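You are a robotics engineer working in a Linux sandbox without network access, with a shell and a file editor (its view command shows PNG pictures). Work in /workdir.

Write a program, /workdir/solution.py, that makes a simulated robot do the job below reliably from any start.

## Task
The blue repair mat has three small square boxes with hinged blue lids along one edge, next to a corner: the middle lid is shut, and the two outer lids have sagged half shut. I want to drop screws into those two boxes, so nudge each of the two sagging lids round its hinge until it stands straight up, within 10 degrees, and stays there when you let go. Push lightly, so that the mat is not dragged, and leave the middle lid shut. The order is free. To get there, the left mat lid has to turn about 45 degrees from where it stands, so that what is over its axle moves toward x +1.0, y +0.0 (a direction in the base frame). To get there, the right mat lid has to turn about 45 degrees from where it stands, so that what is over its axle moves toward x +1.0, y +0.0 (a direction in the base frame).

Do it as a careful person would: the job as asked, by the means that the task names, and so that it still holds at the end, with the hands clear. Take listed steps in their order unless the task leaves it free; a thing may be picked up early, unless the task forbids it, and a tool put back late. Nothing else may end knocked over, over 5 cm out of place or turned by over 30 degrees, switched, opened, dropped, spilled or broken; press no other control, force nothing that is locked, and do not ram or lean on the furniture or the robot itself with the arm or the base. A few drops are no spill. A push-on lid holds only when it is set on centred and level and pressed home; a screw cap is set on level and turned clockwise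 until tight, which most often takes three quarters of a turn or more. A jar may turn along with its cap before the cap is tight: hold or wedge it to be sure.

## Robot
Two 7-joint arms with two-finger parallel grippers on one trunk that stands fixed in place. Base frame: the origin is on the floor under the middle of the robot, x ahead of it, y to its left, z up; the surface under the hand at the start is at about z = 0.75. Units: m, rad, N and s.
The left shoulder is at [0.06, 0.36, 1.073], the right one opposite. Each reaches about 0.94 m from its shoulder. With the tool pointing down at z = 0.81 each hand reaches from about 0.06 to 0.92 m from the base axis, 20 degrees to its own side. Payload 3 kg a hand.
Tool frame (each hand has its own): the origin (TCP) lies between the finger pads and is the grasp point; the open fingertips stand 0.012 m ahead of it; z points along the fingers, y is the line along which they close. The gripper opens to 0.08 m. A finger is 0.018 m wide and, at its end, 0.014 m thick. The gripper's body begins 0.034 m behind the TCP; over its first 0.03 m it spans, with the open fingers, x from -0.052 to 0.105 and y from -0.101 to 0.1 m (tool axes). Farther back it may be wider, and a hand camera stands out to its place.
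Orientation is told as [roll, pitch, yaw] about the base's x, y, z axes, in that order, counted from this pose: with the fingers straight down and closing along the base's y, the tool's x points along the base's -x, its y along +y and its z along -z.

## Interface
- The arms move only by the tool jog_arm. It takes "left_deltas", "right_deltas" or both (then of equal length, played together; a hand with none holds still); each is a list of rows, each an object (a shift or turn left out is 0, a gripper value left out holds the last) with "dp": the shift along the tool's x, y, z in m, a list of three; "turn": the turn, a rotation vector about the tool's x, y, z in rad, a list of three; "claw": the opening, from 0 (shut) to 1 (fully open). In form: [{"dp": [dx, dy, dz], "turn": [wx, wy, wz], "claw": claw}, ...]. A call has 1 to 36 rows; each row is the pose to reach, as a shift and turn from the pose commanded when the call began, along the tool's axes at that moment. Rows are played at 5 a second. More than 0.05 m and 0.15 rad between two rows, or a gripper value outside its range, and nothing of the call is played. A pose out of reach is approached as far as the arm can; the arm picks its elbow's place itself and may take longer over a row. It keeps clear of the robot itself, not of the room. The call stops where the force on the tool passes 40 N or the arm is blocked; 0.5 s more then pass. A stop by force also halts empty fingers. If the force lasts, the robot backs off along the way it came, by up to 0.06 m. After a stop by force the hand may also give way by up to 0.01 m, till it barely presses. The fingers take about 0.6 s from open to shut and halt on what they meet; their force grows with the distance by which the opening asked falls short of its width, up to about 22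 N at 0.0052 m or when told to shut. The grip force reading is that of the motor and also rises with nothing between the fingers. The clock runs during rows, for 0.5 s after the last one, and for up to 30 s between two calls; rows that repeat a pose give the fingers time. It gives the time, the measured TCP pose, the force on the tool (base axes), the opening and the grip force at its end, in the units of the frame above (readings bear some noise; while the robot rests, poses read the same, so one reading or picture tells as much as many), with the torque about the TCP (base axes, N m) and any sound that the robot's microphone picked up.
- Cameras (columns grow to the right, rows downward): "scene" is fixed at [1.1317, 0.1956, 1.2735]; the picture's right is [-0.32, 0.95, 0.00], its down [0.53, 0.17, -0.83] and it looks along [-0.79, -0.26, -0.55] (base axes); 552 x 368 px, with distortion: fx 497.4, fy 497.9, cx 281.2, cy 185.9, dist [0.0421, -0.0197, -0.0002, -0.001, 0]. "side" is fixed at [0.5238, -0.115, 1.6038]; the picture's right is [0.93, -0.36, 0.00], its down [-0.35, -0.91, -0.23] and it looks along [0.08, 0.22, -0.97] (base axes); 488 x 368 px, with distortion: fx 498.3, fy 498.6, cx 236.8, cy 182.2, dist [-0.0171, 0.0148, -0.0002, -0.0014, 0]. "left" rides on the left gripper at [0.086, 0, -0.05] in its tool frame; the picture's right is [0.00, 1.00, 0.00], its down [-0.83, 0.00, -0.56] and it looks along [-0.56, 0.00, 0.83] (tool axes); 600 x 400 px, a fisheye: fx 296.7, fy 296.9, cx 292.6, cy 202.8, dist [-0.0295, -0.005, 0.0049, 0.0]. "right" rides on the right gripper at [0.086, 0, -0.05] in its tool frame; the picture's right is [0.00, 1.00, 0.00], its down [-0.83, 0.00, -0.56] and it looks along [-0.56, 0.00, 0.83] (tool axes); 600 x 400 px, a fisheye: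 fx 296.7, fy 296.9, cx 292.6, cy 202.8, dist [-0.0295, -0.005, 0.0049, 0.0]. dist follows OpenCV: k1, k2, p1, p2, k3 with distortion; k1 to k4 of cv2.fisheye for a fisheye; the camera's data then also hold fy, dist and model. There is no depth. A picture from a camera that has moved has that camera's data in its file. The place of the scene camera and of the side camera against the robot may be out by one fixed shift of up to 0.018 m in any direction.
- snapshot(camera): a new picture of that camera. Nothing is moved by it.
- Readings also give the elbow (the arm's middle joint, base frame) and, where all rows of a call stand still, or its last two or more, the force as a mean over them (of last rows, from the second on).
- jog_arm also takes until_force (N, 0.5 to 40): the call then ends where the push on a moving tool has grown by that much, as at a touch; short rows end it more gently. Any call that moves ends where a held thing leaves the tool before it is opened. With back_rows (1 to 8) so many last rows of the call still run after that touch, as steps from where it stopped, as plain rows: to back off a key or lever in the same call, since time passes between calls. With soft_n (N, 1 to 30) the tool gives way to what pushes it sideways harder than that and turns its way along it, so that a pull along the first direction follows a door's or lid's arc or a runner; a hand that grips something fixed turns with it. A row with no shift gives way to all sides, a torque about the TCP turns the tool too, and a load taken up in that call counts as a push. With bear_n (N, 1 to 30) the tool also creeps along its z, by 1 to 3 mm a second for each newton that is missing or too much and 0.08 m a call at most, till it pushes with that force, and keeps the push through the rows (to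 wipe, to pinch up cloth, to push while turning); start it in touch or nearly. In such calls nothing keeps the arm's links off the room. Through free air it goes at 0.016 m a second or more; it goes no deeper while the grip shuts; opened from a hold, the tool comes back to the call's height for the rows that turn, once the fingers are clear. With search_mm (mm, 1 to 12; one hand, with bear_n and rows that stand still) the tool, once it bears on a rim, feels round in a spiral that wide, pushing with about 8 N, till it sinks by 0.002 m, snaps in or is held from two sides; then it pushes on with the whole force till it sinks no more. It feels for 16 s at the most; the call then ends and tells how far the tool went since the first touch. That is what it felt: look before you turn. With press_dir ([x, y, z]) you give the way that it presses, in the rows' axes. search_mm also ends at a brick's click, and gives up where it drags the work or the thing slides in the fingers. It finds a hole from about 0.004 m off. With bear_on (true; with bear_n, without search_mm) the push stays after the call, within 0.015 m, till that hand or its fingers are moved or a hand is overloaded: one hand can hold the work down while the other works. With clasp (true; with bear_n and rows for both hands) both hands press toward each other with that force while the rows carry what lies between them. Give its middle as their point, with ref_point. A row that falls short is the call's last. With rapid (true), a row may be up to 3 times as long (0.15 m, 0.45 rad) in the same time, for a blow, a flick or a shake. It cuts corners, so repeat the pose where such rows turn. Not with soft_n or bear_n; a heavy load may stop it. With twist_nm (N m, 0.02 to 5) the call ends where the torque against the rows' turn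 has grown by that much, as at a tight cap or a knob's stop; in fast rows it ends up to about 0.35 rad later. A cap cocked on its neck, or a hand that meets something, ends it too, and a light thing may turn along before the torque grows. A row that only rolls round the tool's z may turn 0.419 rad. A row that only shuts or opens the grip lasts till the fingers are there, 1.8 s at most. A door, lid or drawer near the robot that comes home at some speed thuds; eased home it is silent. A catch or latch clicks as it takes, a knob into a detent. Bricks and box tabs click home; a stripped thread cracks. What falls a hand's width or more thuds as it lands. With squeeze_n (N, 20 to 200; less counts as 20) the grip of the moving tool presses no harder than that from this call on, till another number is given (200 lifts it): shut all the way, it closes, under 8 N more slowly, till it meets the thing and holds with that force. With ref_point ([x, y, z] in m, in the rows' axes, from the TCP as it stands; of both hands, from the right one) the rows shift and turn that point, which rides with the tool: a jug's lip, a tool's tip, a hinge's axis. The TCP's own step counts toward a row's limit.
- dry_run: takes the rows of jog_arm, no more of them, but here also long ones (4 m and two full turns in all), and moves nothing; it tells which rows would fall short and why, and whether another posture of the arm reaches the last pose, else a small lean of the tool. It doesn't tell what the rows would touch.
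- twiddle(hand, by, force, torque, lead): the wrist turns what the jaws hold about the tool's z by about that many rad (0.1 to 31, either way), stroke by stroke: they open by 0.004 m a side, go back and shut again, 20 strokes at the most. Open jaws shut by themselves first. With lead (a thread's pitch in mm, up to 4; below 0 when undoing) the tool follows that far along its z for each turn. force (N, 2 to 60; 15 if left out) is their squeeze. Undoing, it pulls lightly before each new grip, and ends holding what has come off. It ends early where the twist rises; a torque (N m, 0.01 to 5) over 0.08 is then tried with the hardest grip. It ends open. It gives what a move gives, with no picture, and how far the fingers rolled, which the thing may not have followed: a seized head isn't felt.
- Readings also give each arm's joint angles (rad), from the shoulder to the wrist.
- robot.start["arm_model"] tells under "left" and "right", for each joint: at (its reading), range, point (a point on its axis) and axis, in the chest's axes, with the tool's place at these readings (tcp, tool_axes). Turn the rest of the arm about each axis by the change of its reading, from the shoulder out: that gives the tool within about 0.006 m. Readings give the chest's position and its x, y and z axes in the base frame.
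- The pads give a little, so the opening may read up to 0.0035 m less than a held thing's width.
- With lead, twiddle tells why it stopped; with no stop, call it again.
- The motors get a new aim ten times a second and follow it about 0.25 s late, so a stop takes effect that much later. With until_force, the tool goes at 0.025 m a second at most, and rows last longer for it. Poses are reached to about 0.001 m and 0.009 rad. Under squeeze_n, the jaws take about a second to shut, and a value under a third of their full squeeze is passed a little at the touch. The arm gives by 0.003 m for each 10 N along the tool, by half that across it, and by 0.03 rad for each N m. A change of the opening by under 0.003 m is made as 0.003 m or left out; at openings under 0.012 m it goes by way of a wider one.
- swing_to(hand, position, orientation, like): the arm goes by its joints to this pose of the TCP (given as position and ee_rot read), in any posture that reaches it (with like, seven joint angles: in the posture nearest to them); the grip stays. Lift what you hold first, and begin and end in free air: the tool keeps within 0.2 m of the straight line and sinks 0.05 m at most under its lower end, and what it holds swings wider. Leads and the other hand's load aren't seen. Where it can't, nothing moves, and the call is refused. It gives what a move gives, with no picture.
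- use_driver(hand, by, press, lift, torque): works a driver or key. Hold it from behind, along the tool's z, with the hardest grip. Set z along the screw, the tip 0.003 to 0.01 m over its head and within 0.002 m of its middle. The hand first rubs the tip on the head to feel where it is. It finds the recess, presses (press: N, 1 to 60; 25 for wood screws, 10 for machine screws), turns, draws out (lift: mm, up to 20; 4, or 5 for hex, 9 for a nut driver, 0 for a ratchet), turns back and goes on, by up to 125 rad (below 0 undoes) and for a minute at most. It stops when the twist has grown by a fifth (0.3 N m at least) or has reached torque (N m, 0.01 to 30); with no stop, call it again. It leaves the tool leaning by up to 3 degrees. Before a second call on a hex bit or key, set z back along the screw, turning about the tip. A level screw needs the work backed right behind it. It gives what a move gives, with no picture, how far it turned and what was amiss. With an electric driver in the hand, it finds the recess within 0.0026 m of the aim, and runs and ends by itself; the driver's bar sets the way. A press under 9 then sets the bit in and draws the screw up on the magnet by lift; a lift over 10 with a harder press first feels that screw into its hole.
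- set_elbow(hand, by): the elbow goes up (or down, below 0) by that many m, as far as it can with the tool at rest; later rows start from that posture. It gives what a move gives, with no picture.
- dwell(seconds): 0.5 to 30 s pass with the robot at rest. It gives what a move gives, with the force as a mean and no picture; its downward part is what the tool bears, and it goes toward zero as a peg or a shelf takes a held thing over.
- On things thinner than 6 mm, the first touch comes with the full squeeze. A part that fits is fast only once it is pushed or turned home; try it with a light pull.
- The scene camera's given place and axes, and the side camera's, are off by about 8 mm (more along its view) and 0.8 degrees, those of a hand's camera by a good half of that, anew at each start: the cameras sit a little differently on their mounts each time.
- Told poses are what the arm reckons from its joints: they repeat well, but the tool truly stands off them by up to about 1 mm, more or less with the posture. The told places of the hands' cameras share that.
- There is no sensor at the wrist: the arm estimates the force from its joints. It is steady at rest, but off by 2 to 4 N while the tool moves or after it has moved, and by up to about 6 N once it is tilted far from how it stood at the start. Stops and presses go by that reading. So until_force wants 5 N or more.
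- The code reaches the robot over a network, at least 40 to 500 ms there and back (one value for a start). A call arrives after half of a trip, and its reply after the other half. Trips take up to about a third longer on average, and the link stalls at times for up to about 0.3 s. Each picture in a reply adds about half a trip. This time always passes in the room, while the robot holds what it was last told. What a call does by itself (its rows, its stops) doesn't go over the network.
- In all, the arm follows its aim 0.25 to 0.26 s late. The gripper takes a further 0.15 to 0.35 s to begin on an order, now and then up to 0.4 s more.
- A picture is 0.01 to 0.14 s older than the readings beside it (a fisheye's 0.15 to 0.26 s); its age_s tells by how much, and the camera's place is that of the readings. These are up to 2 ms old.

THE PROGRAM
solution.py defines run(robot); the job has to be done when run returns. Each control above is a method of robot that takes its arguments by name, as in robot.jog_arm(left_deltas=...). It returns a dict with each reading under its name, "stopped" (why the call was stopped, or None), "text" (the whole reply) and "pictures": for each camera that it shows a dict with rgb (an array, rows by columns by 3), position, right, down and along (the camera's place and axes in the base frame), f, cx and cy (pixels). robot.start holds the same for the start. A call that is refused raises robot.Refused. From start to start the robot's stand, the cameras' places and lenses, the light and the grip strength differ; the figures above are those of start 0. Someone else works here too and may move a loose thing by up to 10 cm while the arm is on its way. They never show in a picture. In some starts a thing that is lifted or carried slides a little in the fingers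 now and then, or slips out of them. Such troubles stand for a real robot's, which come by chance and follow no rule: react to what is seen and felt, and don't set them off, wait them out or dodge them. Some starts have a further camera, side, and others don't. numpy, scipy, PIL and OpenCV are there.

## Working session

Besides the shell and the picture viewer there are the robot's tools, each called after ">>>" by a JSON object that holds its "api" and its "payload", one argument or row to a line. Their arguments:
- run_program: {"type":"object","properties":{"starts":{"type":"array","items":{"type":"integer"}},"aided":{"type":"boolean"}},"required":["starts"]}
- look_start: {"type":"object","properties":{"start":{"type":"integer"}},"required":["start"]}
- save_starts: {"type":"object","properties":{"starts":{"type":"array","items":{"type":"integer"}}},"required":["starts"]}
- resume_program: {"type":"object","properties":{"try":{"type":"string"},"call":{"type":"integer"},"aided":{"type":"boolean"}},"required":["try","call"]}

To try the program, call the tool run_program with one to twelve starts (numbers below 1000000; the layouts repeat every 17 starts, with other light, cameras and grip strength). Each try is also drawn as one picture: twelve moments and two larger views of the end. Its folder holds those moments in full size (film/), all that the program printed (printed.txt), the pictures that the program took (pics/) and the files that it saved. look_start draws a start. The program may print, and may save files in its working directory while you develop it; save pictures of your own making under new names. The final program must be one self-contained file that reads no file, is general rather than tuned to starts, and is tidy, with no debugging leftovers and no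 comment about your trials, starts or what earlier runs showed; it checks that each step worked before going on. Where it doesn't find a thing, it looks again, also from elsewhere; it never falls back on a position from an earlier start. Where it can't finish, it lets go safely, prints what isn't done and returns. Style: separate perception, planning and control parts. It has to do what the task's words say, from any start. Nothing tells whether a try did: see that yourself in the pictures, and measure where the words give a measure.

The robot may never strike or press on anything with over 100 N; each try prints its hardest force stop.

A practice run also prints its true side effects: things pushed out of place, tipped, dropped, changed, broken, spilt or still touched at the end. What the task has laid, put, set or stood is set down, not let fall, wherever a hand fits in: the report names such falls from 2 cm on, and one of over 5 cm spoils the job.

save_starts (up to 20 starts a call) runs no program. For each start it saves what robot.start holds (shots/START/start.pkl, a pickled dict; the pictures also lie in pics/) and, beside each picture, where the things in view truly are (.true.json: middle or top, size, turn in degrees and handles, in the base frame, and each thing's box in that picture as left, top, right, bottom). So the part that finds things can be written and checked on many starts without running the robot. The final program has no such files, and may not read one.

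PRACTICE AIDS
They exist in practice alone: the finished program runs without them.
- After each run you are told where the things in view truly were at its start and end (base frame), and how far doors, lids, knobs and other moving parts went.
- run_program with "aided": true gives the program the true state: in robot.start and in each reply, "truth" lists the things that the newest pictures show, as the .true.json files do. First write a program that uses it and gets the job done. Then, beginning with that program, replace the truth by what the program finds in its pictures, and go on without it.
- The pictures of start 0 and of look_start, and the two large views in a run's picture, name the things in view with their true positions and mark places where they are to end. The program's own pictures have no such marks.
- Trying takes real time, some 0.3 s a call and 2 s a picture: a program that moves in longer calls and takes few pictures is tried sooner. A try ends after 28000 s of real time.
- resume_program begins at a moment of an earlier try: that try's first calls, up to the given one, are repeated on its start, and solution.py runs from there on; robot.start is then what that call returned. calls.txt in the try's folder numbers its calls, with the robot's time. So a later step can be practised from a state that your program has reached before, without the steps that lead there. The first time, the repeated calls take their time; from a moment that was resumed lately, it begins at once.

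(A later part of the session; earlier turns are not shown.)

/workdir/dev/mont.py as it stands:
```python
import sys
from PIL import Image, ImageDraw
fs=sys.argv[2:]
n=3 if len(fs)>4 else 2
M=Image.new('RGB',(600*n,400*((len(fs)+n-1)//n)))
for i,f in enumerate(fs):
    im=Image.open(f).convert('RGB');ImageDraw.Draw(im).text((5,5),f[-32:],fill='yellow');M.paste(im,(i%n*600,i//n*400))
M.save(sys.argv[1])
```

>>> {"api": "run_program", "payload": {
  "starts": [3,5,7],
  "aided": true
}}

```text
start 3: the program ran to its end; ended at 73 s after 40 calls; force stops 0; side effects: none; picture: runs/003_start3/film.png
truly, at the start (base frame, m): left mat lid middle [0.692, 0.059, 0.776], turned to 45.0 degrees (shut 0.0, open 150.0); right mat lid middle [0.692, -0.026, 0.776], turned to 45.0 degrees (shut 0.0, open 150.0); spray button middle [0.462, 0.3, 0.992], slid to -0.0 (shut 0.0, open 0.003); spout cap middle [0.548, 0.314, 0.875], turned -90.0 degrees; contact cleaner can middle [0.462, 0.3, 0.865], turned -90.0 degrees; alcohol bottle middle [0.548, 0.315, 0.806], turned -90.0 degrees; paste jar lid middle [0.473, 0.2, 0.769], turned -90.0 degrees; solder paste jar middle [0.473, 0.2, 0.76], turned -90.0 degrees; holder thumb screw middle [0.596, 0.182, 0.772], turned to 0.0 degrees (shut 0.0, open 360.0); stained wipe middle [0.508, 0.171, 0.754], its own corners [[0.513, 0.139, 0.75], [0.507, 0.132, 0.751], [0.5, 0.14, 0.752], [0.5, 0.149, 0.753]], 31% lying open; holder backstop middle [0.596, 0.182, 0.76], slid to 0.0 (shut 0.0, open 0.02); glue tube middle [0.551, -0.212, 0.766], turned 171.0 degrees; stripper switch middle [0.688, 0.299, 0.801], slid to 0.0 (shut 0.0, open 0.008); sensor ribbon middle [0.494, -0.127, 0.758]; silicone repair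 mat middle [0.56, -0.13, 0.754], turned -90.0 degrees; sprung holder jaw middle [0.642, 0.172, 0.762], slid to -0.0 (shut 0.0, open 0.024)
truly, at the end (base frame, m): left mat lid middle [0.717, 0.059, 0.782], turned to 108.7 degrees (shut 0.0, open 150.0); right mat lid middle [0.695, -0.026, 0.779], turned to 55.9 degrees (shut 0.0, open 150.0); silicone repair mat middle [0.56, -0.13, 0.754], turned -90.0 degrees; spray button middle [0.462, 0.3, 0.992], slid to -0.0 (shut 0.0, open 0.003); opened phone middle [0.534, -0.075, 0.757], turned -83.0 degrees; yellow spudger middle [0.69, -0.097, 0.757], turned -90.0 degrees; plastic pry card middle [0.684, -0.097, 0.753], turned -90.0 degrees; metal opening pick middle [0.635, 0.005, 0.755], turned -90.0 degrees; middle mat lid middle [0.685, 0.016, 0.759], turned to -0.0 degrees (shut 0.0, open 150.0); sensor ribbon middle [0.494, -0.127, 0.758]; tweezers arm middle [0.577, 0.048, 0.759], turned to -0.0 degrees (shut 0.0, open 3.0); dispensing tip middle [0.643, 0.051, 0.756], turned -144.0 degrees; glue cap middle [0.532, 0.039, 0.757], turned -175.0 degrees; glue tube middle [0.551, -0.212, 0.766], turned 171.0 degrees; blunt opening shim middle [0.664, -0.219, 0.754], turned -90.0 degrees; phone back cover middle [0.463, -0.092, 0.753], turned -83.0 degrees
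truly, parts that move: left mat lid turns from 0 (shut) to 150 (open) degrees: 45 at the start, 45 to 108.7 on the way, 108.7 at the end; right mat lid turns from 0 (shut) to 150 (open) degrees: 45 at the start, 45 to 55.9 on the way, 55.9 at the end; spray button slides from 0 (shut) to 3 (open) mm: -0 at the start, -0 to -0 on the way, -0 at the end; holder thumb screw turns from 0 (shut) to 360 (open) degrees: 0 at the start, 0 to 0 on the way, 0 at the end; holder backstop slides from 0 (shut) to 20 (open) mm: 0 at the start, 0 to 0 on the way, 0 at the end; stripper switch slides from 0 (shut) to 8 (open) mm: 0 at the start, 0 to 0 on the way, 0 at the end; sprung holder jaw slides from 0 (shut) to 24 (open) mm: -0 at the start, -0 to -0 on the way, -0 at the end; screwdriver swivel cap turns from 0 (shut) to 360 (open) degrees: 0 at the start, 0 to 0 on the way, 0 at the end
5.0, 'right mat lid': 55.9, 'middle mat lid': -0.0, 'silicone repair mat': None}
right -> [ 0.662 -0.026  0.791] got [0.6623, -0.0259, 0.7905] [0.004, 0.0, 0.0] F [0.9, -2.0, 0.0] None [] t 30.8
right -> [ 0.662 -0.026  0.839] got [0.6611, -0.026, 0.8384] [0.004, 0.0, -0.002] F [-0.1, -2.9, 1.9] None [] t 32.3
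right -> [0.644 0.059 0.839] got [0.6443, 0.0587, 0.8388] [-0.002, -0.007, 0.0] F [0.1, -1.8, 1.0] None [] t 34.6
right -> [0.644 0.059 0.791] got [0.6438, 0.0589, 0.791] [0.002, 0.002, 0.0] F [-1.6, -0.6, 1.6] None [] t 37.7
right -> [0.706 0.059 0.791] got [0.706, 0.0588, 0.7914] [0.0, 0.004, -0.002] F [0.4, -0.4, 0.5] None [] t 42.1
push {'left mat lid': 108.7, 'right mat lid': 55.9, 'middle mat lid': -0.0}
right -> [0.681 0.059 0.791] got [0.6809, 0.0593, 0.7904] [-0.002, -0.007, 0.0] F [1.0, -0.6, 0.3] None [] t 44.6
right -> [0.681 0.059 0.839] got [0.6812, 0.0592, 0.8397] [0.001, 0.002, 0.0] F [-0.7, -0.6, -0.3] None [] t 46.1
right -> [0.715  0.0165 0.849 ] got [0.7155, 0.0164, 0.8483] [0.0, 0.002, 0.002] F [1.3, 1.0, 1.4] None [] t 47.9
steep {'left mat lid': 108.7, 'right mat lid': 55.9, 'middle mat lid': -0.0}
right -> [0.7491 0.0165 0.8284] got [0.7365, 0.0165, 0.8363] [0.0, 0.159, 0.002] F [0.6, -2.2, 0.4] None [] t 50.1
steep2 {'left mat lid': 108.7, 'right mat lid': 55.9, 'middle mat lid': -0.0}
right -> [0.7049 0.0118 0.849 ] got [0.7049, 0.0123, 0.8486] [-0.002, 0.002, 0.698] F [1.0, -3.2, -0.2] None [] t 53.3
steepR {'left mat lid': 108.7, 'right mat lid': 55.9, 'middle mat lid': -0.0}
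right -> [0.7049 0.0212 0.849 ] got [0.7047, 0.0208, 0.8492] [-0.004, 0.003, -0.696] F [-0.9, -1.1, -0.3] None [] t 57.5
steepL {'left mat lid': 108.7, 'right mat lid': 55.9, 'middle mat lid': -0.0}
right -> [0.6381 0.0165 0.84  ] got [0.6383, 0.0167, 0.8402] [0.0, -0.436, -0.002] F [0.5, -2.6, 0.3] None [] t 61.0
low {'left mat lid': 108.7, 'right mat lid': 55.9, 'middle mat lid': -0.0, 'silicone repair mat': None}
right -> [0.685  0.0165 0.853 ] got [0.6848, 0.016, 0.8531] [0.005, -0.26, -0.002] F [-0.4, -2.6, -1.6] None [] t 63.4
mid {'left mat lid': 108.7, 'right mat lid': 55.9, 'middle mat lid': -0.0}
right -> [ 0.709  -0.0456  0.8414] got [0.7093, -0.0455, 0.8413] [-0.003, -0.351, 1.573] F [-1.5, -1.6, -1.1] None [] t 68.0
side {'left mat lid': 108.7, 'right mat lid': 55.9, 'middle mat lid': -0.0, 'silicone repair mat': None}
right -> [ 0.609  -0.0835  0.959 ] got [0.609, -0.0831, 0.9595] [-0.003, 0.0, -0.002] F [1.5, -3.9, -0.3] None [] t 72.4

start 5: the program ran to its end; ended at 61 s after 40 calls; force stops 0; side effects: none; picture: runs/003_start5/film.png
truly, at the start (base frame, m): left mat lid middle [0.642, 0.008, 0.776], turned to 45.0 degrees (shut 0.0, open 150.0); right mat lid middle [0.642, -0.076, 0.776], turned to 45.0 degrees (shut 0.0, open 150.0); spout cap middle [0.498, 0.264, 0.875], turned -90.0 degrees; contact cleaner can middle [0.412, 0.25, 0.865], turned -90.0 degrees; alcohol bottle middle [0.498, 0.264, 0.806], turned -90.0 degrees; holder thumb screw middle [0.546, 0.132, 0.772], turned to 0.0 degrees (shut 0.0, open 360.0); paste jar lid middle [0.423, 0.15, 0.769], turned -90.0 degrees; holder backstop middle [0.546, 0.132, 0.76], slid to 0.0 (shut 0.0, open 0.02); solder paste jar middle [0.423, 0.15, 0.76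], turned -90.0 degrees; stained wipe middle [0.458, 0.121, 0.754], its own corners [[0.463, 0.089, 0.75], [0.457, 0.082, 0.751], [0.45, 0.089, 0.752], [0.45, 0.098, 0.753]], 31% lying open; glue tube middle [0.501, -0.262, 0.766], turned 171.0 degrees; sprung holder jaw middle [0.592, 0.122, 0.762], slid to -0.0 (shut 0.0, open 0.024); stripper switch middle [0.638, 0.249, 0.801], slid to 0.0 (shut 0.0, open 0.008); circuit board holder middle [0.589, 0.125, 0.76], turned -102.0 degrees; glue stripper motor middle [0.651, 0.216, 0.774], turned 22.0 degrees; sensor ribbon middle [0.444, -0.177, 0.758]
truly, at the end (base frame, m): left mat lid middle [0.667, 0.008, 0.782], turned to 110.0 degrees (shut 0.0, open 150.0); right mat lid middle [0.654, -0.076, 0.783], turned to 77.1 degrees (shut 0.0, open 150.0); silicone repair mat middle [0.51, -0.181, 0.754], turned -90.0 degrees; opened phone middle [0.484, -0.125, 0.757], turned -83.0 degrees; yellow spudger middle [0.64, -0.147, 0.757], turned -90.0 degrees; plastic pry card middle [0.634, -0.147, 0.753], turned -90.0 degrees; metal opening pick middle [0.585, -0.045, 0.755], turned -90.0 degrees; sensor ribbon middle [0.444, -0.177, 0.758]; middle mat lid middle [0.635, -0.034, 0.759], turned to -0.0 degrees (shut 0.0, open 150.0); tweezers arm middle [0.527, -0.002, 0.759], turned to -0.0 degrees (shut 0.0, open 3.0); dispensing tip middle [0.593, 0.001, 0.756], turned -144.0 degrees; glue tube middle [0.501, -0.262, 0.766], turned 171.0 degrees; blunt opening shim middle [0.613, -0.27, 0.754], turned -90.0 degrees; glue cap middle [0.482, -0.011, 0.757], turned -175.0 degrees; phone back cover middle [0.413, -0.142, 0.753], turned -83.0 degrees; steel tweezers middle [0.519, 0.001, 0.756], turned -25.0 degrees
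truly, parts that move: left mat lid turns from 0 (shut) to 150 (open) degrees: 45 at the start, 44.9 to 110 on the way, 110 at the end; right mat lid turns from 0 (shut) to 150 (open) degrees: 45 at the start, 45 to 77.2 on the way, 77.1 at the end; holder thumb screw turns from 0 (shut) to 360 (open) degrees: 0 at the start, 0 to 0 on the way, 0 at the end; holder backstop slides from 0 (shut) to 20 (open) mm: 0 at the start, 0 to 0 on the way, 0 at the end; sprung holder jaw slides from 0 (shut) to 24 (open) mm: -0 at the start, -0 to -0 on the way, -0 at the end; stripper switch slides from 0 (shut) to 8 (open) mm: 0 at the start, 0 to 0 on the way, 0 at the end; screwdriver swivel cap turns from 0 (shut) to 360 (open) degrees: 0 at the start, 0 to 0 on the way, 0 at the end; middle mat lid turns from 0 (shut) to 150 (open) degrees: -0 at the start, -0 to -0 on the way, -0 at the end
sh {'left mat lid': 44.9, 'right mat lid': 77.2, 'middle mat lid': -0.0}
right -> [ 0.612 -0.076  0.791] got [0.6117, -0.0763, 0.792] [0.0, -0.002, 0.003] F [1.9, 2.0, -0.5] None [] t 26.7
right -> [ 0.612 -0.076  0.839] got [0.6116, -0.0756, 0.8387] [0.0, 0.0, 0.003] F [-1.5, 1.6, -1.2] None [] t 27.9
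right -> [0.594 0.008 0.839] got [0.5947, 0.0076, 0.8388] [0.0, 0.0, -0.005] F [-1.0, -0.4, -0.4] None [] t 29.8
right -> [0.594 0.008 0.791] got [0.5942, 0.0089, 0.7911] [0.0, 0.0, 0.004] F [-1.4, 1.3, 0.0] None [] t 32.6
right -> [0.656 0.008 0.791] got [0.6557, 0.0074, 0.7915] [0.0, -0.002, -0.005] F [-2.9, 1.1, -0.6] None [] t 36.7
push {'left mat lid': 110.0, 'right mat lid': 77.1, 'middle mat lid': -0.0}
right -> [0.631 0.008 0.791] got [0.6313, 0.0075, 0.7911] [0.0, -0.004, 0.003] F [0.4, 1.0, 1.5] None [] t 38.4
right -> [0.631 0.008 0.839] got [0.6313, 0.0083, 0.839] [0.003, 0.005, -0.005] F [-1.9, 0.7, -0.3] None [] t 39.6
right -> [ 0.665 -0.034  0.849] got [0.6652, -0.0339, 0.8492] [0.001, 0.0, 0.005] F [-1.6, 1.6, -1.4] None [] t 41.1
steep {'left mat lid': 110.0, 'right mat lid': 77.1, 'middle mat lid': -0.0}
right -> [ 0.6991 -0.034   0.8284] got [0.699, -0.0343, 0.8276] [0.002, 0.26, 0.0] F [-1.4, 0.0, -1.3] None [] t 43.1
steep2 {'left mat lid': 110.0, 'right mat lid': 77.1, 'middle mat lid': -0.0}
right -> [ 0.6549 -0.0387  0.849 ] got [0.6546, -0.0386, 0.8492] [-0.003, 0.002, 0.698] F [-1.1, 1.6, 0.9] None [] t 45.6
steepR {'left mat lid': 110.0, 'right mat lid': 77.1, 'middle mat lid': -0.0}
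right -> [ 0.6549 -0.0293  0.849 ] got [0.6552, -0.0294, 0.8489] [0.002, 0.005, -0.696] F [-1.9, -0.1, 0.1] None [] t 49.2
steepL {'left mat lid': 110.0, 'right mat lid': 77.1, 'middle mat lid': -0.0}
right -> [ 0.5881 -0.034   0.84  ] got [0.5885, -0.0333, 0.8399] [-0.001, -0.435, -0.003] F [-0.8, 1.6, 0.5] None [] t 51.9
low {'left mat lid': 110.0, 'right mat lid': 77.1, 'middle mat lid': -0.0, 'silicone repair mat': None}
right -> [ 0.635 -0.034  0.853] got [0.6347, -0.034, 0.8531] [-0.007, -0.267, 0.0] F [-0.5, 0.7, 0.3] None [] t 53.6
mid {'left mat lid': 110.0, 'right mat lid': 77.1, 'middle mat lid': -0.0}
right -> [ 0.659  -0.0961  0.8414] got [0.6593, -0.0961, 0.8417] [0.004, -0.352, 1.571] F [-2.1, 2.1, 0.0] None [] t 57.5
side {'left mat lid': 110.0, 'right mat lid': 77.1, 'middle mat lid': -0.0, 'silicone repair mat': None}
right -> [ 0.559 -0.134  0.959] got [0.5589, -0.1347, 0.9585] [0.005, -0.002, 0.0] F [0.9, 1.3, -0.4] None [] t 61.2

start 7: the program ran to its end; ended at 63 s after 40 calls; force stops 0; side effects: none; picture: runs/003_start7/film.png
truly, at the start (base frame, m): left mat lid middle [0.642, 0.058, 0.776], turned to 45.0 degrees (shut 0.0, open 150.0); right mat lid middle [0.642, -0.026, 0.776], turned to 45.0 degrees (shut 0.0, open 150.0); spout cap middle [0.498, 0.314, 0.875], turned -90.0 degrees; spray button middle [0.412, 0.3, 0.992], slid to -0.0 (shut 0.0, open 0.003); blunt opening shim middle [0.613, -0.22, 0.754], turned -90.0 degrees; glue tube middle [0.501, -0.212, 0.766], turned 171.0 degrees; stripper switch middle [0.638, 0.299, 0.801], slid to 0.0 (shut 0.0, open 0.008); press weight middle [0.735, -0.21, 0.776], turned -114.0 degrees; glue stripper motor middle [0.651, 0.266, 0.774], turned 22.0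 degrees; precision screwdriver middle [0.52, -0.397, 0.757], turned 81.0 degrees; silicone repair mat middle [0.51, -0.131, 0.754], turned -90.0 degrees; alcohol bottle middle [0.498, 0.314, 0.806], turned -90.0 degrees; contact cleaner can middle [0.412, 0.3, 0.865], turned -90.0 degrees; stripper rod middle [0.678, 0.199, 0.773], turned to 0.0 degrees (shut 0.0, open 360.0); yellow spudger middle [0.64, -0.097, 0.757], turned -90.0 degrees; holder thumb screw middle [0.546, 0.182, 0.772], turned to 0.0 degrees (shut 0.0, open 360.0)
truly, at the end (base frame, m): left mat lid middle [0.667, 0.058, 0.782], turned to 109.5 degrees (shut 0.0, open 150.0); right mat lid middle [0.653, -0.026, 0.783], turned to 75.9 degrees (shut 0.0, open 150.0); silicone repair mat middle [0.51, -0.131, 0.754], turned -90.0 degrees; opened phone middle [0.484, -0.075, 0.757], turned -83.0 degrees; yellow spudger middle [0.64, -0.097, 0.757], turned -90.0 degrees; plastic pry card middle [0.634, -0.097, 0.753], turned -90.0 degrees; metal opening pick middle [0.585, 0.005, 0.755], turned -90.0 degrees; sensor ribbon middle [0.444, -0.127, 0.758]; middle mat lid middle [0.635, 0.016, 0.759], turned to -0.0 degrees (shut 0.0, open 150.0); tweezers arm middle [0.527, 0.048, 0.759], turned to -0.0 degrees (shut 0.0, open 3.0); spray button middle [0.412, 0.3, 0.992], slid to -0.0 (shut 0.0, open 0.003); dispensing tip middle [0.593, 0.051, 0.756], turned -144.0 degrees; glue tube middle [0.501, -0.212, 0.766], turned 171.0 degrees; blunt opening shim middle [0.613, -0.22, 0.754], turned -90.0 degrees; glue cap middle [0.483, 0.039, 0.757], turned -175.0 degrees; phone back cover middle [0.413, -0.092, 0.753], turned -83.0 degrees
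truly, parts that move: left mat lid turns from 0 (shut) to 150 (open) degrees: 45 at the start, 44.9 to 109.5 on the way, 109.5 at the end; right mat lid turns from 0 (shut) to 150 (open) degrees: 45 at the start, 45 to 75.9 on the way, 75.9 at the end; spray button slides from 0 (shut) to 3 (open) mm: -0 at the start, -0 to -0 on the way, -0 at the end; stripper switch slides from 0 (shut) to 8 (open) mm: 0 at the start, 0 to 0 on the way, 0 at the end; stripper rod turns from 0 (shut) to 360 (open) degrees: 0 at the start, 0 to 0 on the way, 0 at the end; holder thumb screw turns from 0 (shut) to 360 (open) degrees: 0 at the start, 0 to 0 on the way, 0 at the end; screwdriver swivel cap turns from 0 (shut) to 360 (open) degrees: 0 at the start, 0 to 0 on the way, 0 at the end; middle mat lid turns from 0 (shut) to 150 (open) degrees: -0 at the start, -0 to -0 on the way, -0 at the end
one [] t 25.3
push {'left mat lid': 44.9, 'right mat lid': 75.9, 'middle mat lid': -0.0}
right -> [ 0.612 -0.026  0.791] got [0.6119, -0.0262, 0.7907] [0.0, -0.003, 0.002] F [1.4, 1.0, 1.4] None [] t 27.1
right -> [ 0.612 -0.026  0.839] got [0.6118, -0.0263, 0.8394] [0.007, 0.003, 0.002] F [0.0, -0.1, -0.1] None [] t 28.4
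right -> [0.594 0.058 0.839] got [0.5943, 0.0582, 0.839] [-0.003, 0.002, -0.001] F [-0.3, -0.2, -0.1] None [] t 30.3
right -> [0.594 0.058 0.791] got [0.5945, 0.0579, 0.7908] [-0.003, 0.002, -0.001] F [-1.0, -0.6, 0.0] None [] t 33.1
right -> [0.656 0.058 0.791] got [0.6557, 0.0581, 0.7911] [0.003, -0.004, 0.0] F [0.2, -0.1, -0.5] None [] t 37.2
push {'left mat lid': 109.5, 'right mat lid': 75.9, 'middle mat lid': -0.0}
right -> [0.631 0.058 0.791] got [0.6312, 0.058, 0.7911] [-0.004, 0.0, 0.0] F [-0.5, -0.1, -0.5] None [] t 39.0
right -> [0.631 0.058 0.839] got [0.6308, 0.0577, 0.8392] [0.005, 0.003, 0.0] F [-0.1, -0.7, 1.3] None [] t 40.3
right -> [0.665 0.016 0.849] got [0.6652, 0.0164, 0.8492] [0.0, -0.003, 0.0] F [-0.2, 0.0, 0.7] None [] t 41.8
steep {'left mat lid': 109.5, 'right mat lid': 75.9, 'middle mat lid': -0.0}
right -> [0.6991 0.016  0.8284] got [0.6993, 0.0158, 0.828] [0.0, 0.262, 0.004] F [0.0, -1.0, 0.0] None [] t 43.8
steep2 {'left mat lid': 109.5, 'right mat lid': 75.9, 'middle mat lid': -0.0}
right -> [0.6549 0.0113 0.849 ] got [0.6546, 0.0113, 0.8492] [-0.003, 0.0, 0.698] F [0.3, -0.5, -1.0] None [] t 46.5
steepR {'left mat lid': 109.5, 'right mat lid': 75.9, 'middle mat lid': -0.0}
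right -> [0.6549 0.0207 0.849 ] got [0.6557, 0.0209, 0.8491] [0.002, 0.005, -0.702] F [-0.2, -0.3, -1.4] None [] t 50.1
steepL {'left mat lid': 109.5, 'right mat lid': 75.9, 'middle mat lid': -0.0}
right -> [0.5881 0.016  0.84  ] got [0.5872, 0.0162, 0.84] [-0.004, -0.438, 0.004] F [0.0, -0.4, 1.2] None [] t 52.9
low {'left mat lid': 109.5, 'right mat lid': 75.9, 'middle mat lid': -0.0, 'silicone repair mat': None}
right -> [0.635 0.016 0.853] got [0.6353, 0.016, 0.8527] [-0.005, -0.262, 0.0] F [0.1, -0.2, 1.2] None [] t 54.7
mid {'left mat lid': 109.5, 'right mat lid': 75.9, 'middle mat lid': -0.0}
right -> [ 0.659  -0.0461  0.8414] got [0.6589, -0.0465, 0.8412] [0.002, -0.353, 1.567] F [0.9, 0.9, 0.6] None [] t 58.7
side {'left mat lid': 109.5, 'right mat lid': 75.9, 'middle mat lid': -0.0, 'silicone repair mat': None}
right -> [ 0.559 -0.084  0.959] got [0.5596, -0.0844, 0.959] [-0.002, -0.002, 0.002] F [1.3, 0.5, -0.7] None [] t 62.5
```

```bash
cd /workdir; cut -c1-220 runs/003_start3/printed.txt | head -24; cd runs/003_start3/pics; python3 ../../../dev/mont.py /tmp/m.png $(ls 0*_right.png | tail -n +2 | head -12)
```

```text
left -> [0.5091 0.281  1.15  ] got [0.5089, 0.2808, 1.1503] [0.0, 0.0, 0.0] F [0.5, 0.2, 0.0] None [] t 2.1
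left -> [0.55 0.42 1.15] got [0.5502, 0.4205, 1.1491] [0.0, 0.002, 0.0] F [0.1, 0.7, -0.7] None [] t 4.1
right -> [ 0.531  -0.1887  1.    ] got [0.5312, -0.1888, 1.0002] [0.0, 0.0, -0.002] F [-0.9, -1.5, 0.2] None [] t 5.4
right -> [0.665  0.0165 0.959 ] got [0.6639, 0.0164, 0.9581] [-0.002, 0.0, -0.002] F [1.2, -3.4, 0.4] None [] t 8.2
high {'left mat lid': 45.0, 'right mat lid': 45.0, 'middle mat lid': -0.0}
right -> [0.715  0.0165 0.849 ] got [0.716, 0.0174, 0.8491] [0.005, 0.002, 0.007] F [-0.8, -1.3, 0.5] None [] t 11.0
steep {'left mat lid': 45.0, 'right mat lid': 45.0, 'middle mat lid': -0.0}
right -> [0.6381 0.0165 0.84  ] got [0.6376, 0.0166, 0.8406] [-0.003, -0.44, -0.002] F [-1.3, -3.7, -0.3] None [] t 13.8
low {'left mat lid': 45.0, 'right mat lid': 45.0, 'middle mat lid': -0.0, 'silicone repair mat': None}
right -> [ 0.6548 -0.014   0.84  ] got [0.6543, -0.0139, 0.8393] [-0.002, -0.436, 0.527] F [-0.6, -0.7, 0.2] None [] t 16.9
lowR {'left mat lid': 45.0, 'right mat lid': 45.0, 'middle mat lid': -0.0, 'silicone repair mat': None}
right -> [0.715  0.0165 0.849 ] got [0.715, 0.017, 0.8495] [0.002, 0.003, 0.0] F [-2.7, -1.6, 0.2] None [] t 20.1
steep {'left mat lid': 45.0, 'right mat lid': 45.0, 'middle mat lid': -0.0}
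right -> [ 0.644 -0.026  0.839] got [0.6441, -0.0265, 0.8387] [0.004, 0.0, 0.0] F [0.9, -1.5, -0.6] None [] t 23.0
right -> [ 0.644 -0.026  0.791] got [0.6445, -0.0261, 0.7905] [-0.005, 0.003, 0.0] F [-0.1, -1.1, -0.5] None [] t 26.1
right -> [ 0.687 -0.026  0.791] got [0.6693, -0.026, 0.7924] [-0.005, 0.003, -0.002] F [-0.3, -1.5, 2.3] stopped in row 8 (right hand): the force on the tool changed by as much as was asked; the commanded pose now lies o
push {'left mat lid': 45.0, 'right mat lid': 55.9, 'middle mat lid': -0.0, 'silicone repair mat': None}
right -> [ 0.662 -0.026  0.791] got [0.6623, -0.0259, 0.7905] [0.004, 0.0, 0.0] F [0.9, -2.0, 0.0] None [] t 30.8
right -> [ 0.662 -0.026  0.839] got [0.6611, -0.026, 0.8384] [0.004, 0.0, -0.002] F [-0.1, -2.9, 1.9] None [] t 32.3
right -> [0.644 0.059 0.839] got [0.6443, 0.0587, 0.8388] [-0.002, -0.007, 0.0] F [0.1, -1.8, 1.0] None [] t 34.6
right -> [0.644 0.059 0.791] got [0.6438, 0.0589, 0.791] [0.002, 0.002, 0.0] F [-1.6, -0.6, 1.6] None [] t 37.7
right -> [0.706 0.059 0.791] got [0.706, 0.0588, 0.7914] [0.0, 0.004, -0.002] F [0.4, -0.4, 0.5] None [] t 42.1
push {'left mat lid': 108.7, 'right mat lid': 55.9, 'middle mat lid': -0.0}
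right -> [0.681 0.059 0.791] got [0.6809, 0.0593, 0.7904] [-0.002, -0.007, 0.0] F [1.0, -0.6, 0.3] None [] t 44.6
```

View /tmp/m.png

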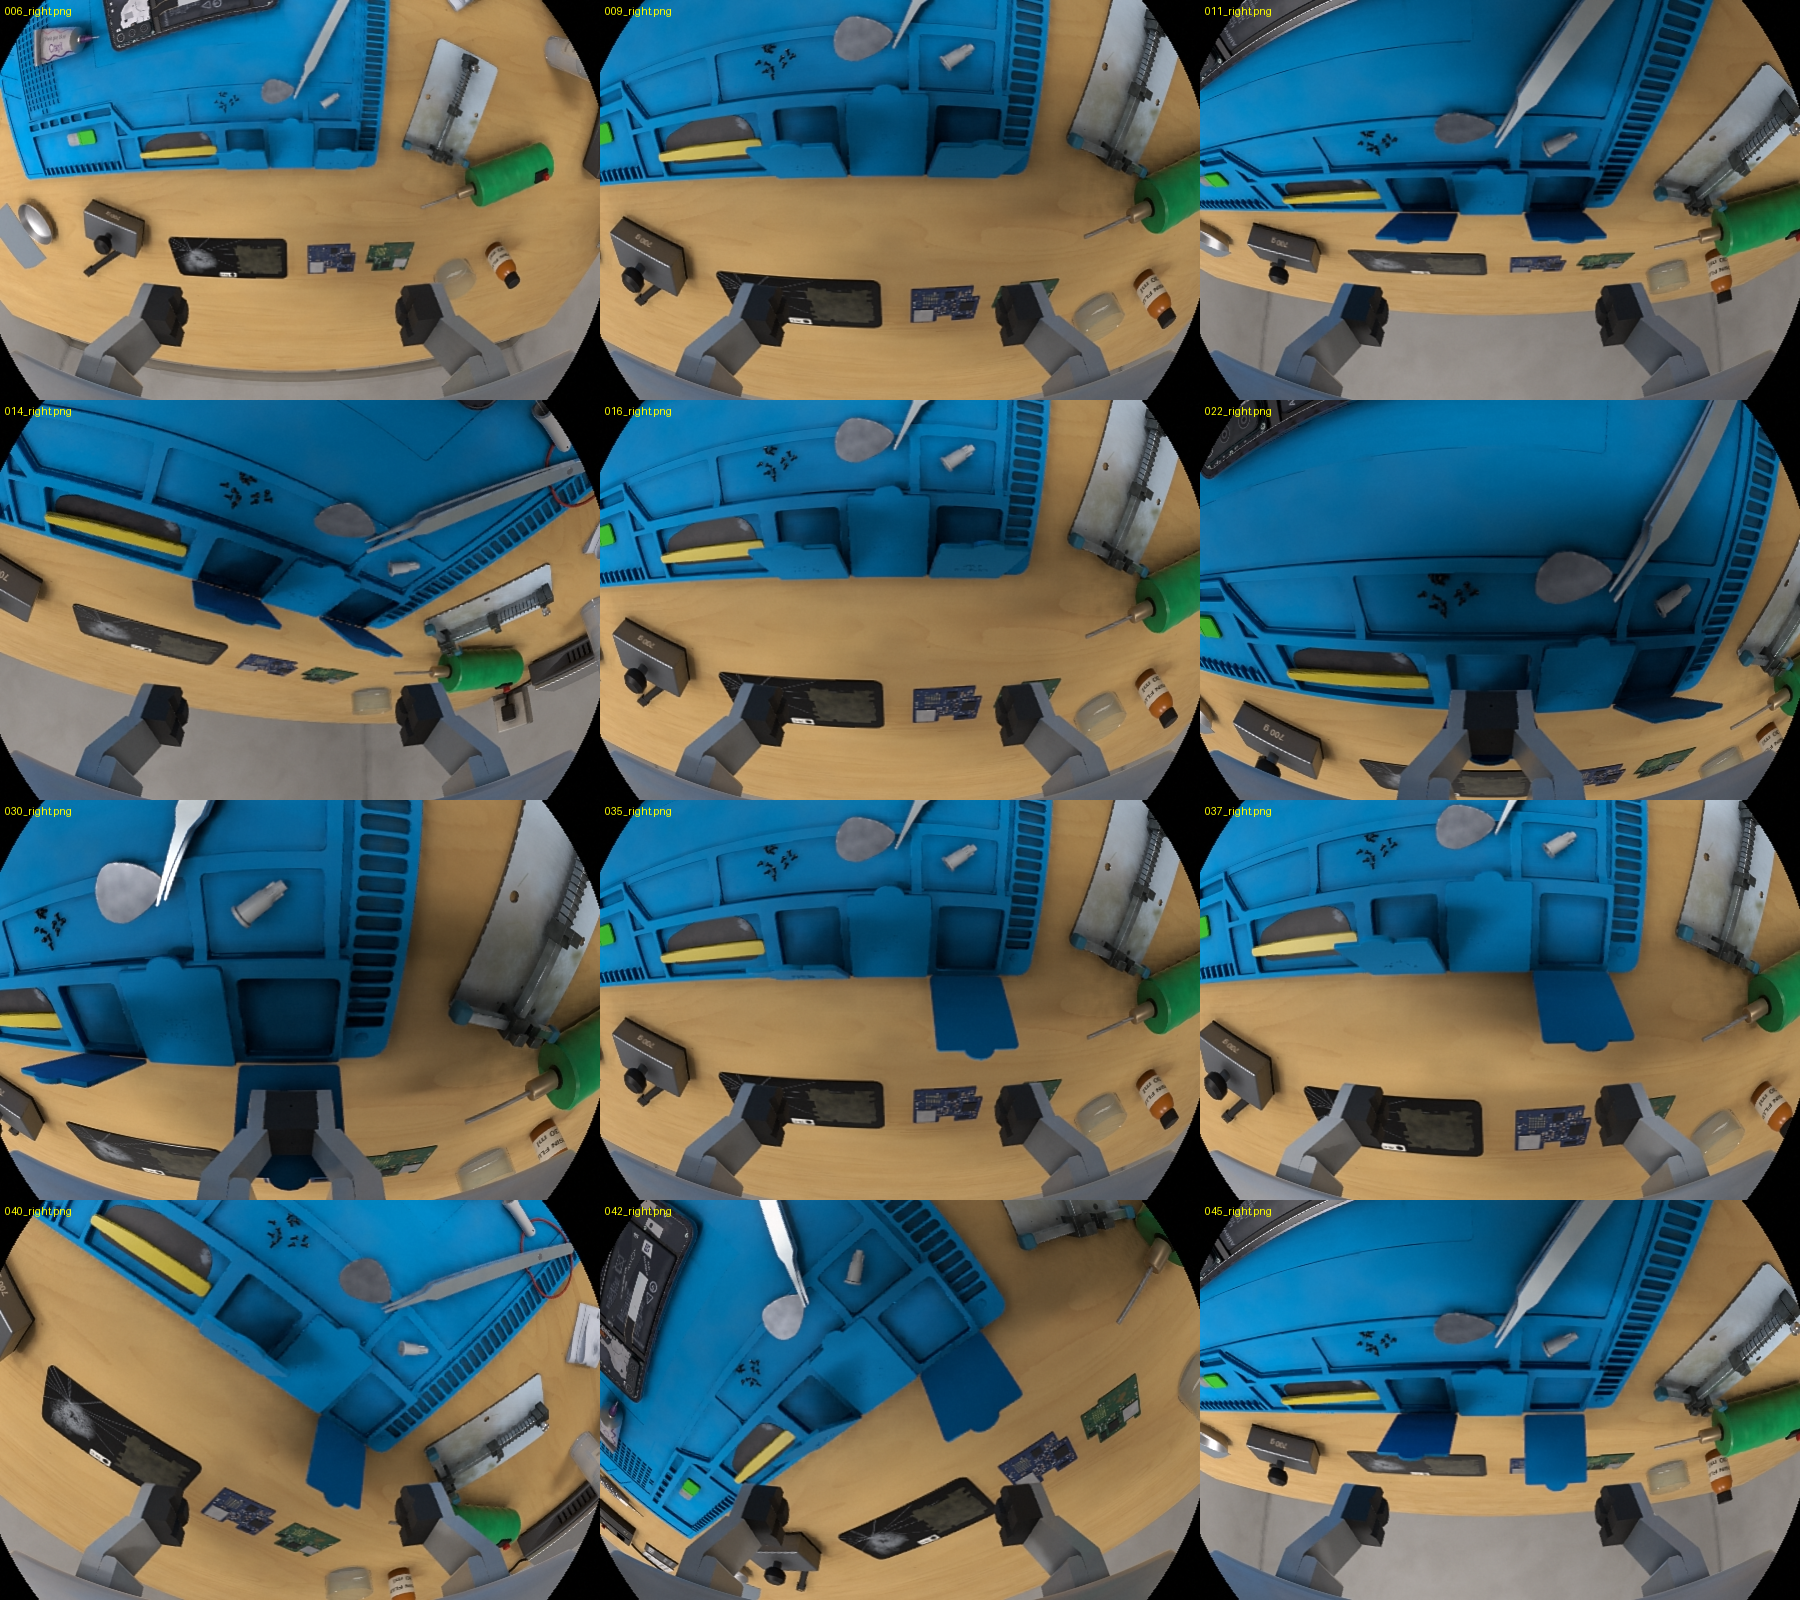

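```bash
cd /workdir; grep "stopped in row" runs/003_start3/printed.txt | cut -c100-600; python3 - <<'E'
from PIL import Image
M=Image.new('RGB',(1800,1200))
p='runs/003_start3/pics/'
M.paste(Image.open(p+'035_right.png').crop((230,70,455,270)).resize((900,800),Image.BICUBIC),(0,0))
M.paste(Image.open(p+'042_right.png').crop((220,50,445,250)).resize((900,800),Image.BICUBIC),(900,0))
M.paste(Image.open(p+'011_right.png').crop((150,160,450,260)).resize((1200,400),Image.BICUBIC),(0,800))
M.paste(Image.open('runs/003_start3/pics/'+sorted(f for f in __import__('os').listdir(p) if f.endswith('right.png'))[-1]),(1200,800))
M.save('/tmp/m.png')
E
```

```text
 2.3] stopped in row 8 (right hand): the force on the tool changed by as much as was asked; the commanded pose now lies on the row's line, as far along as the tool got [] t 28.8
```

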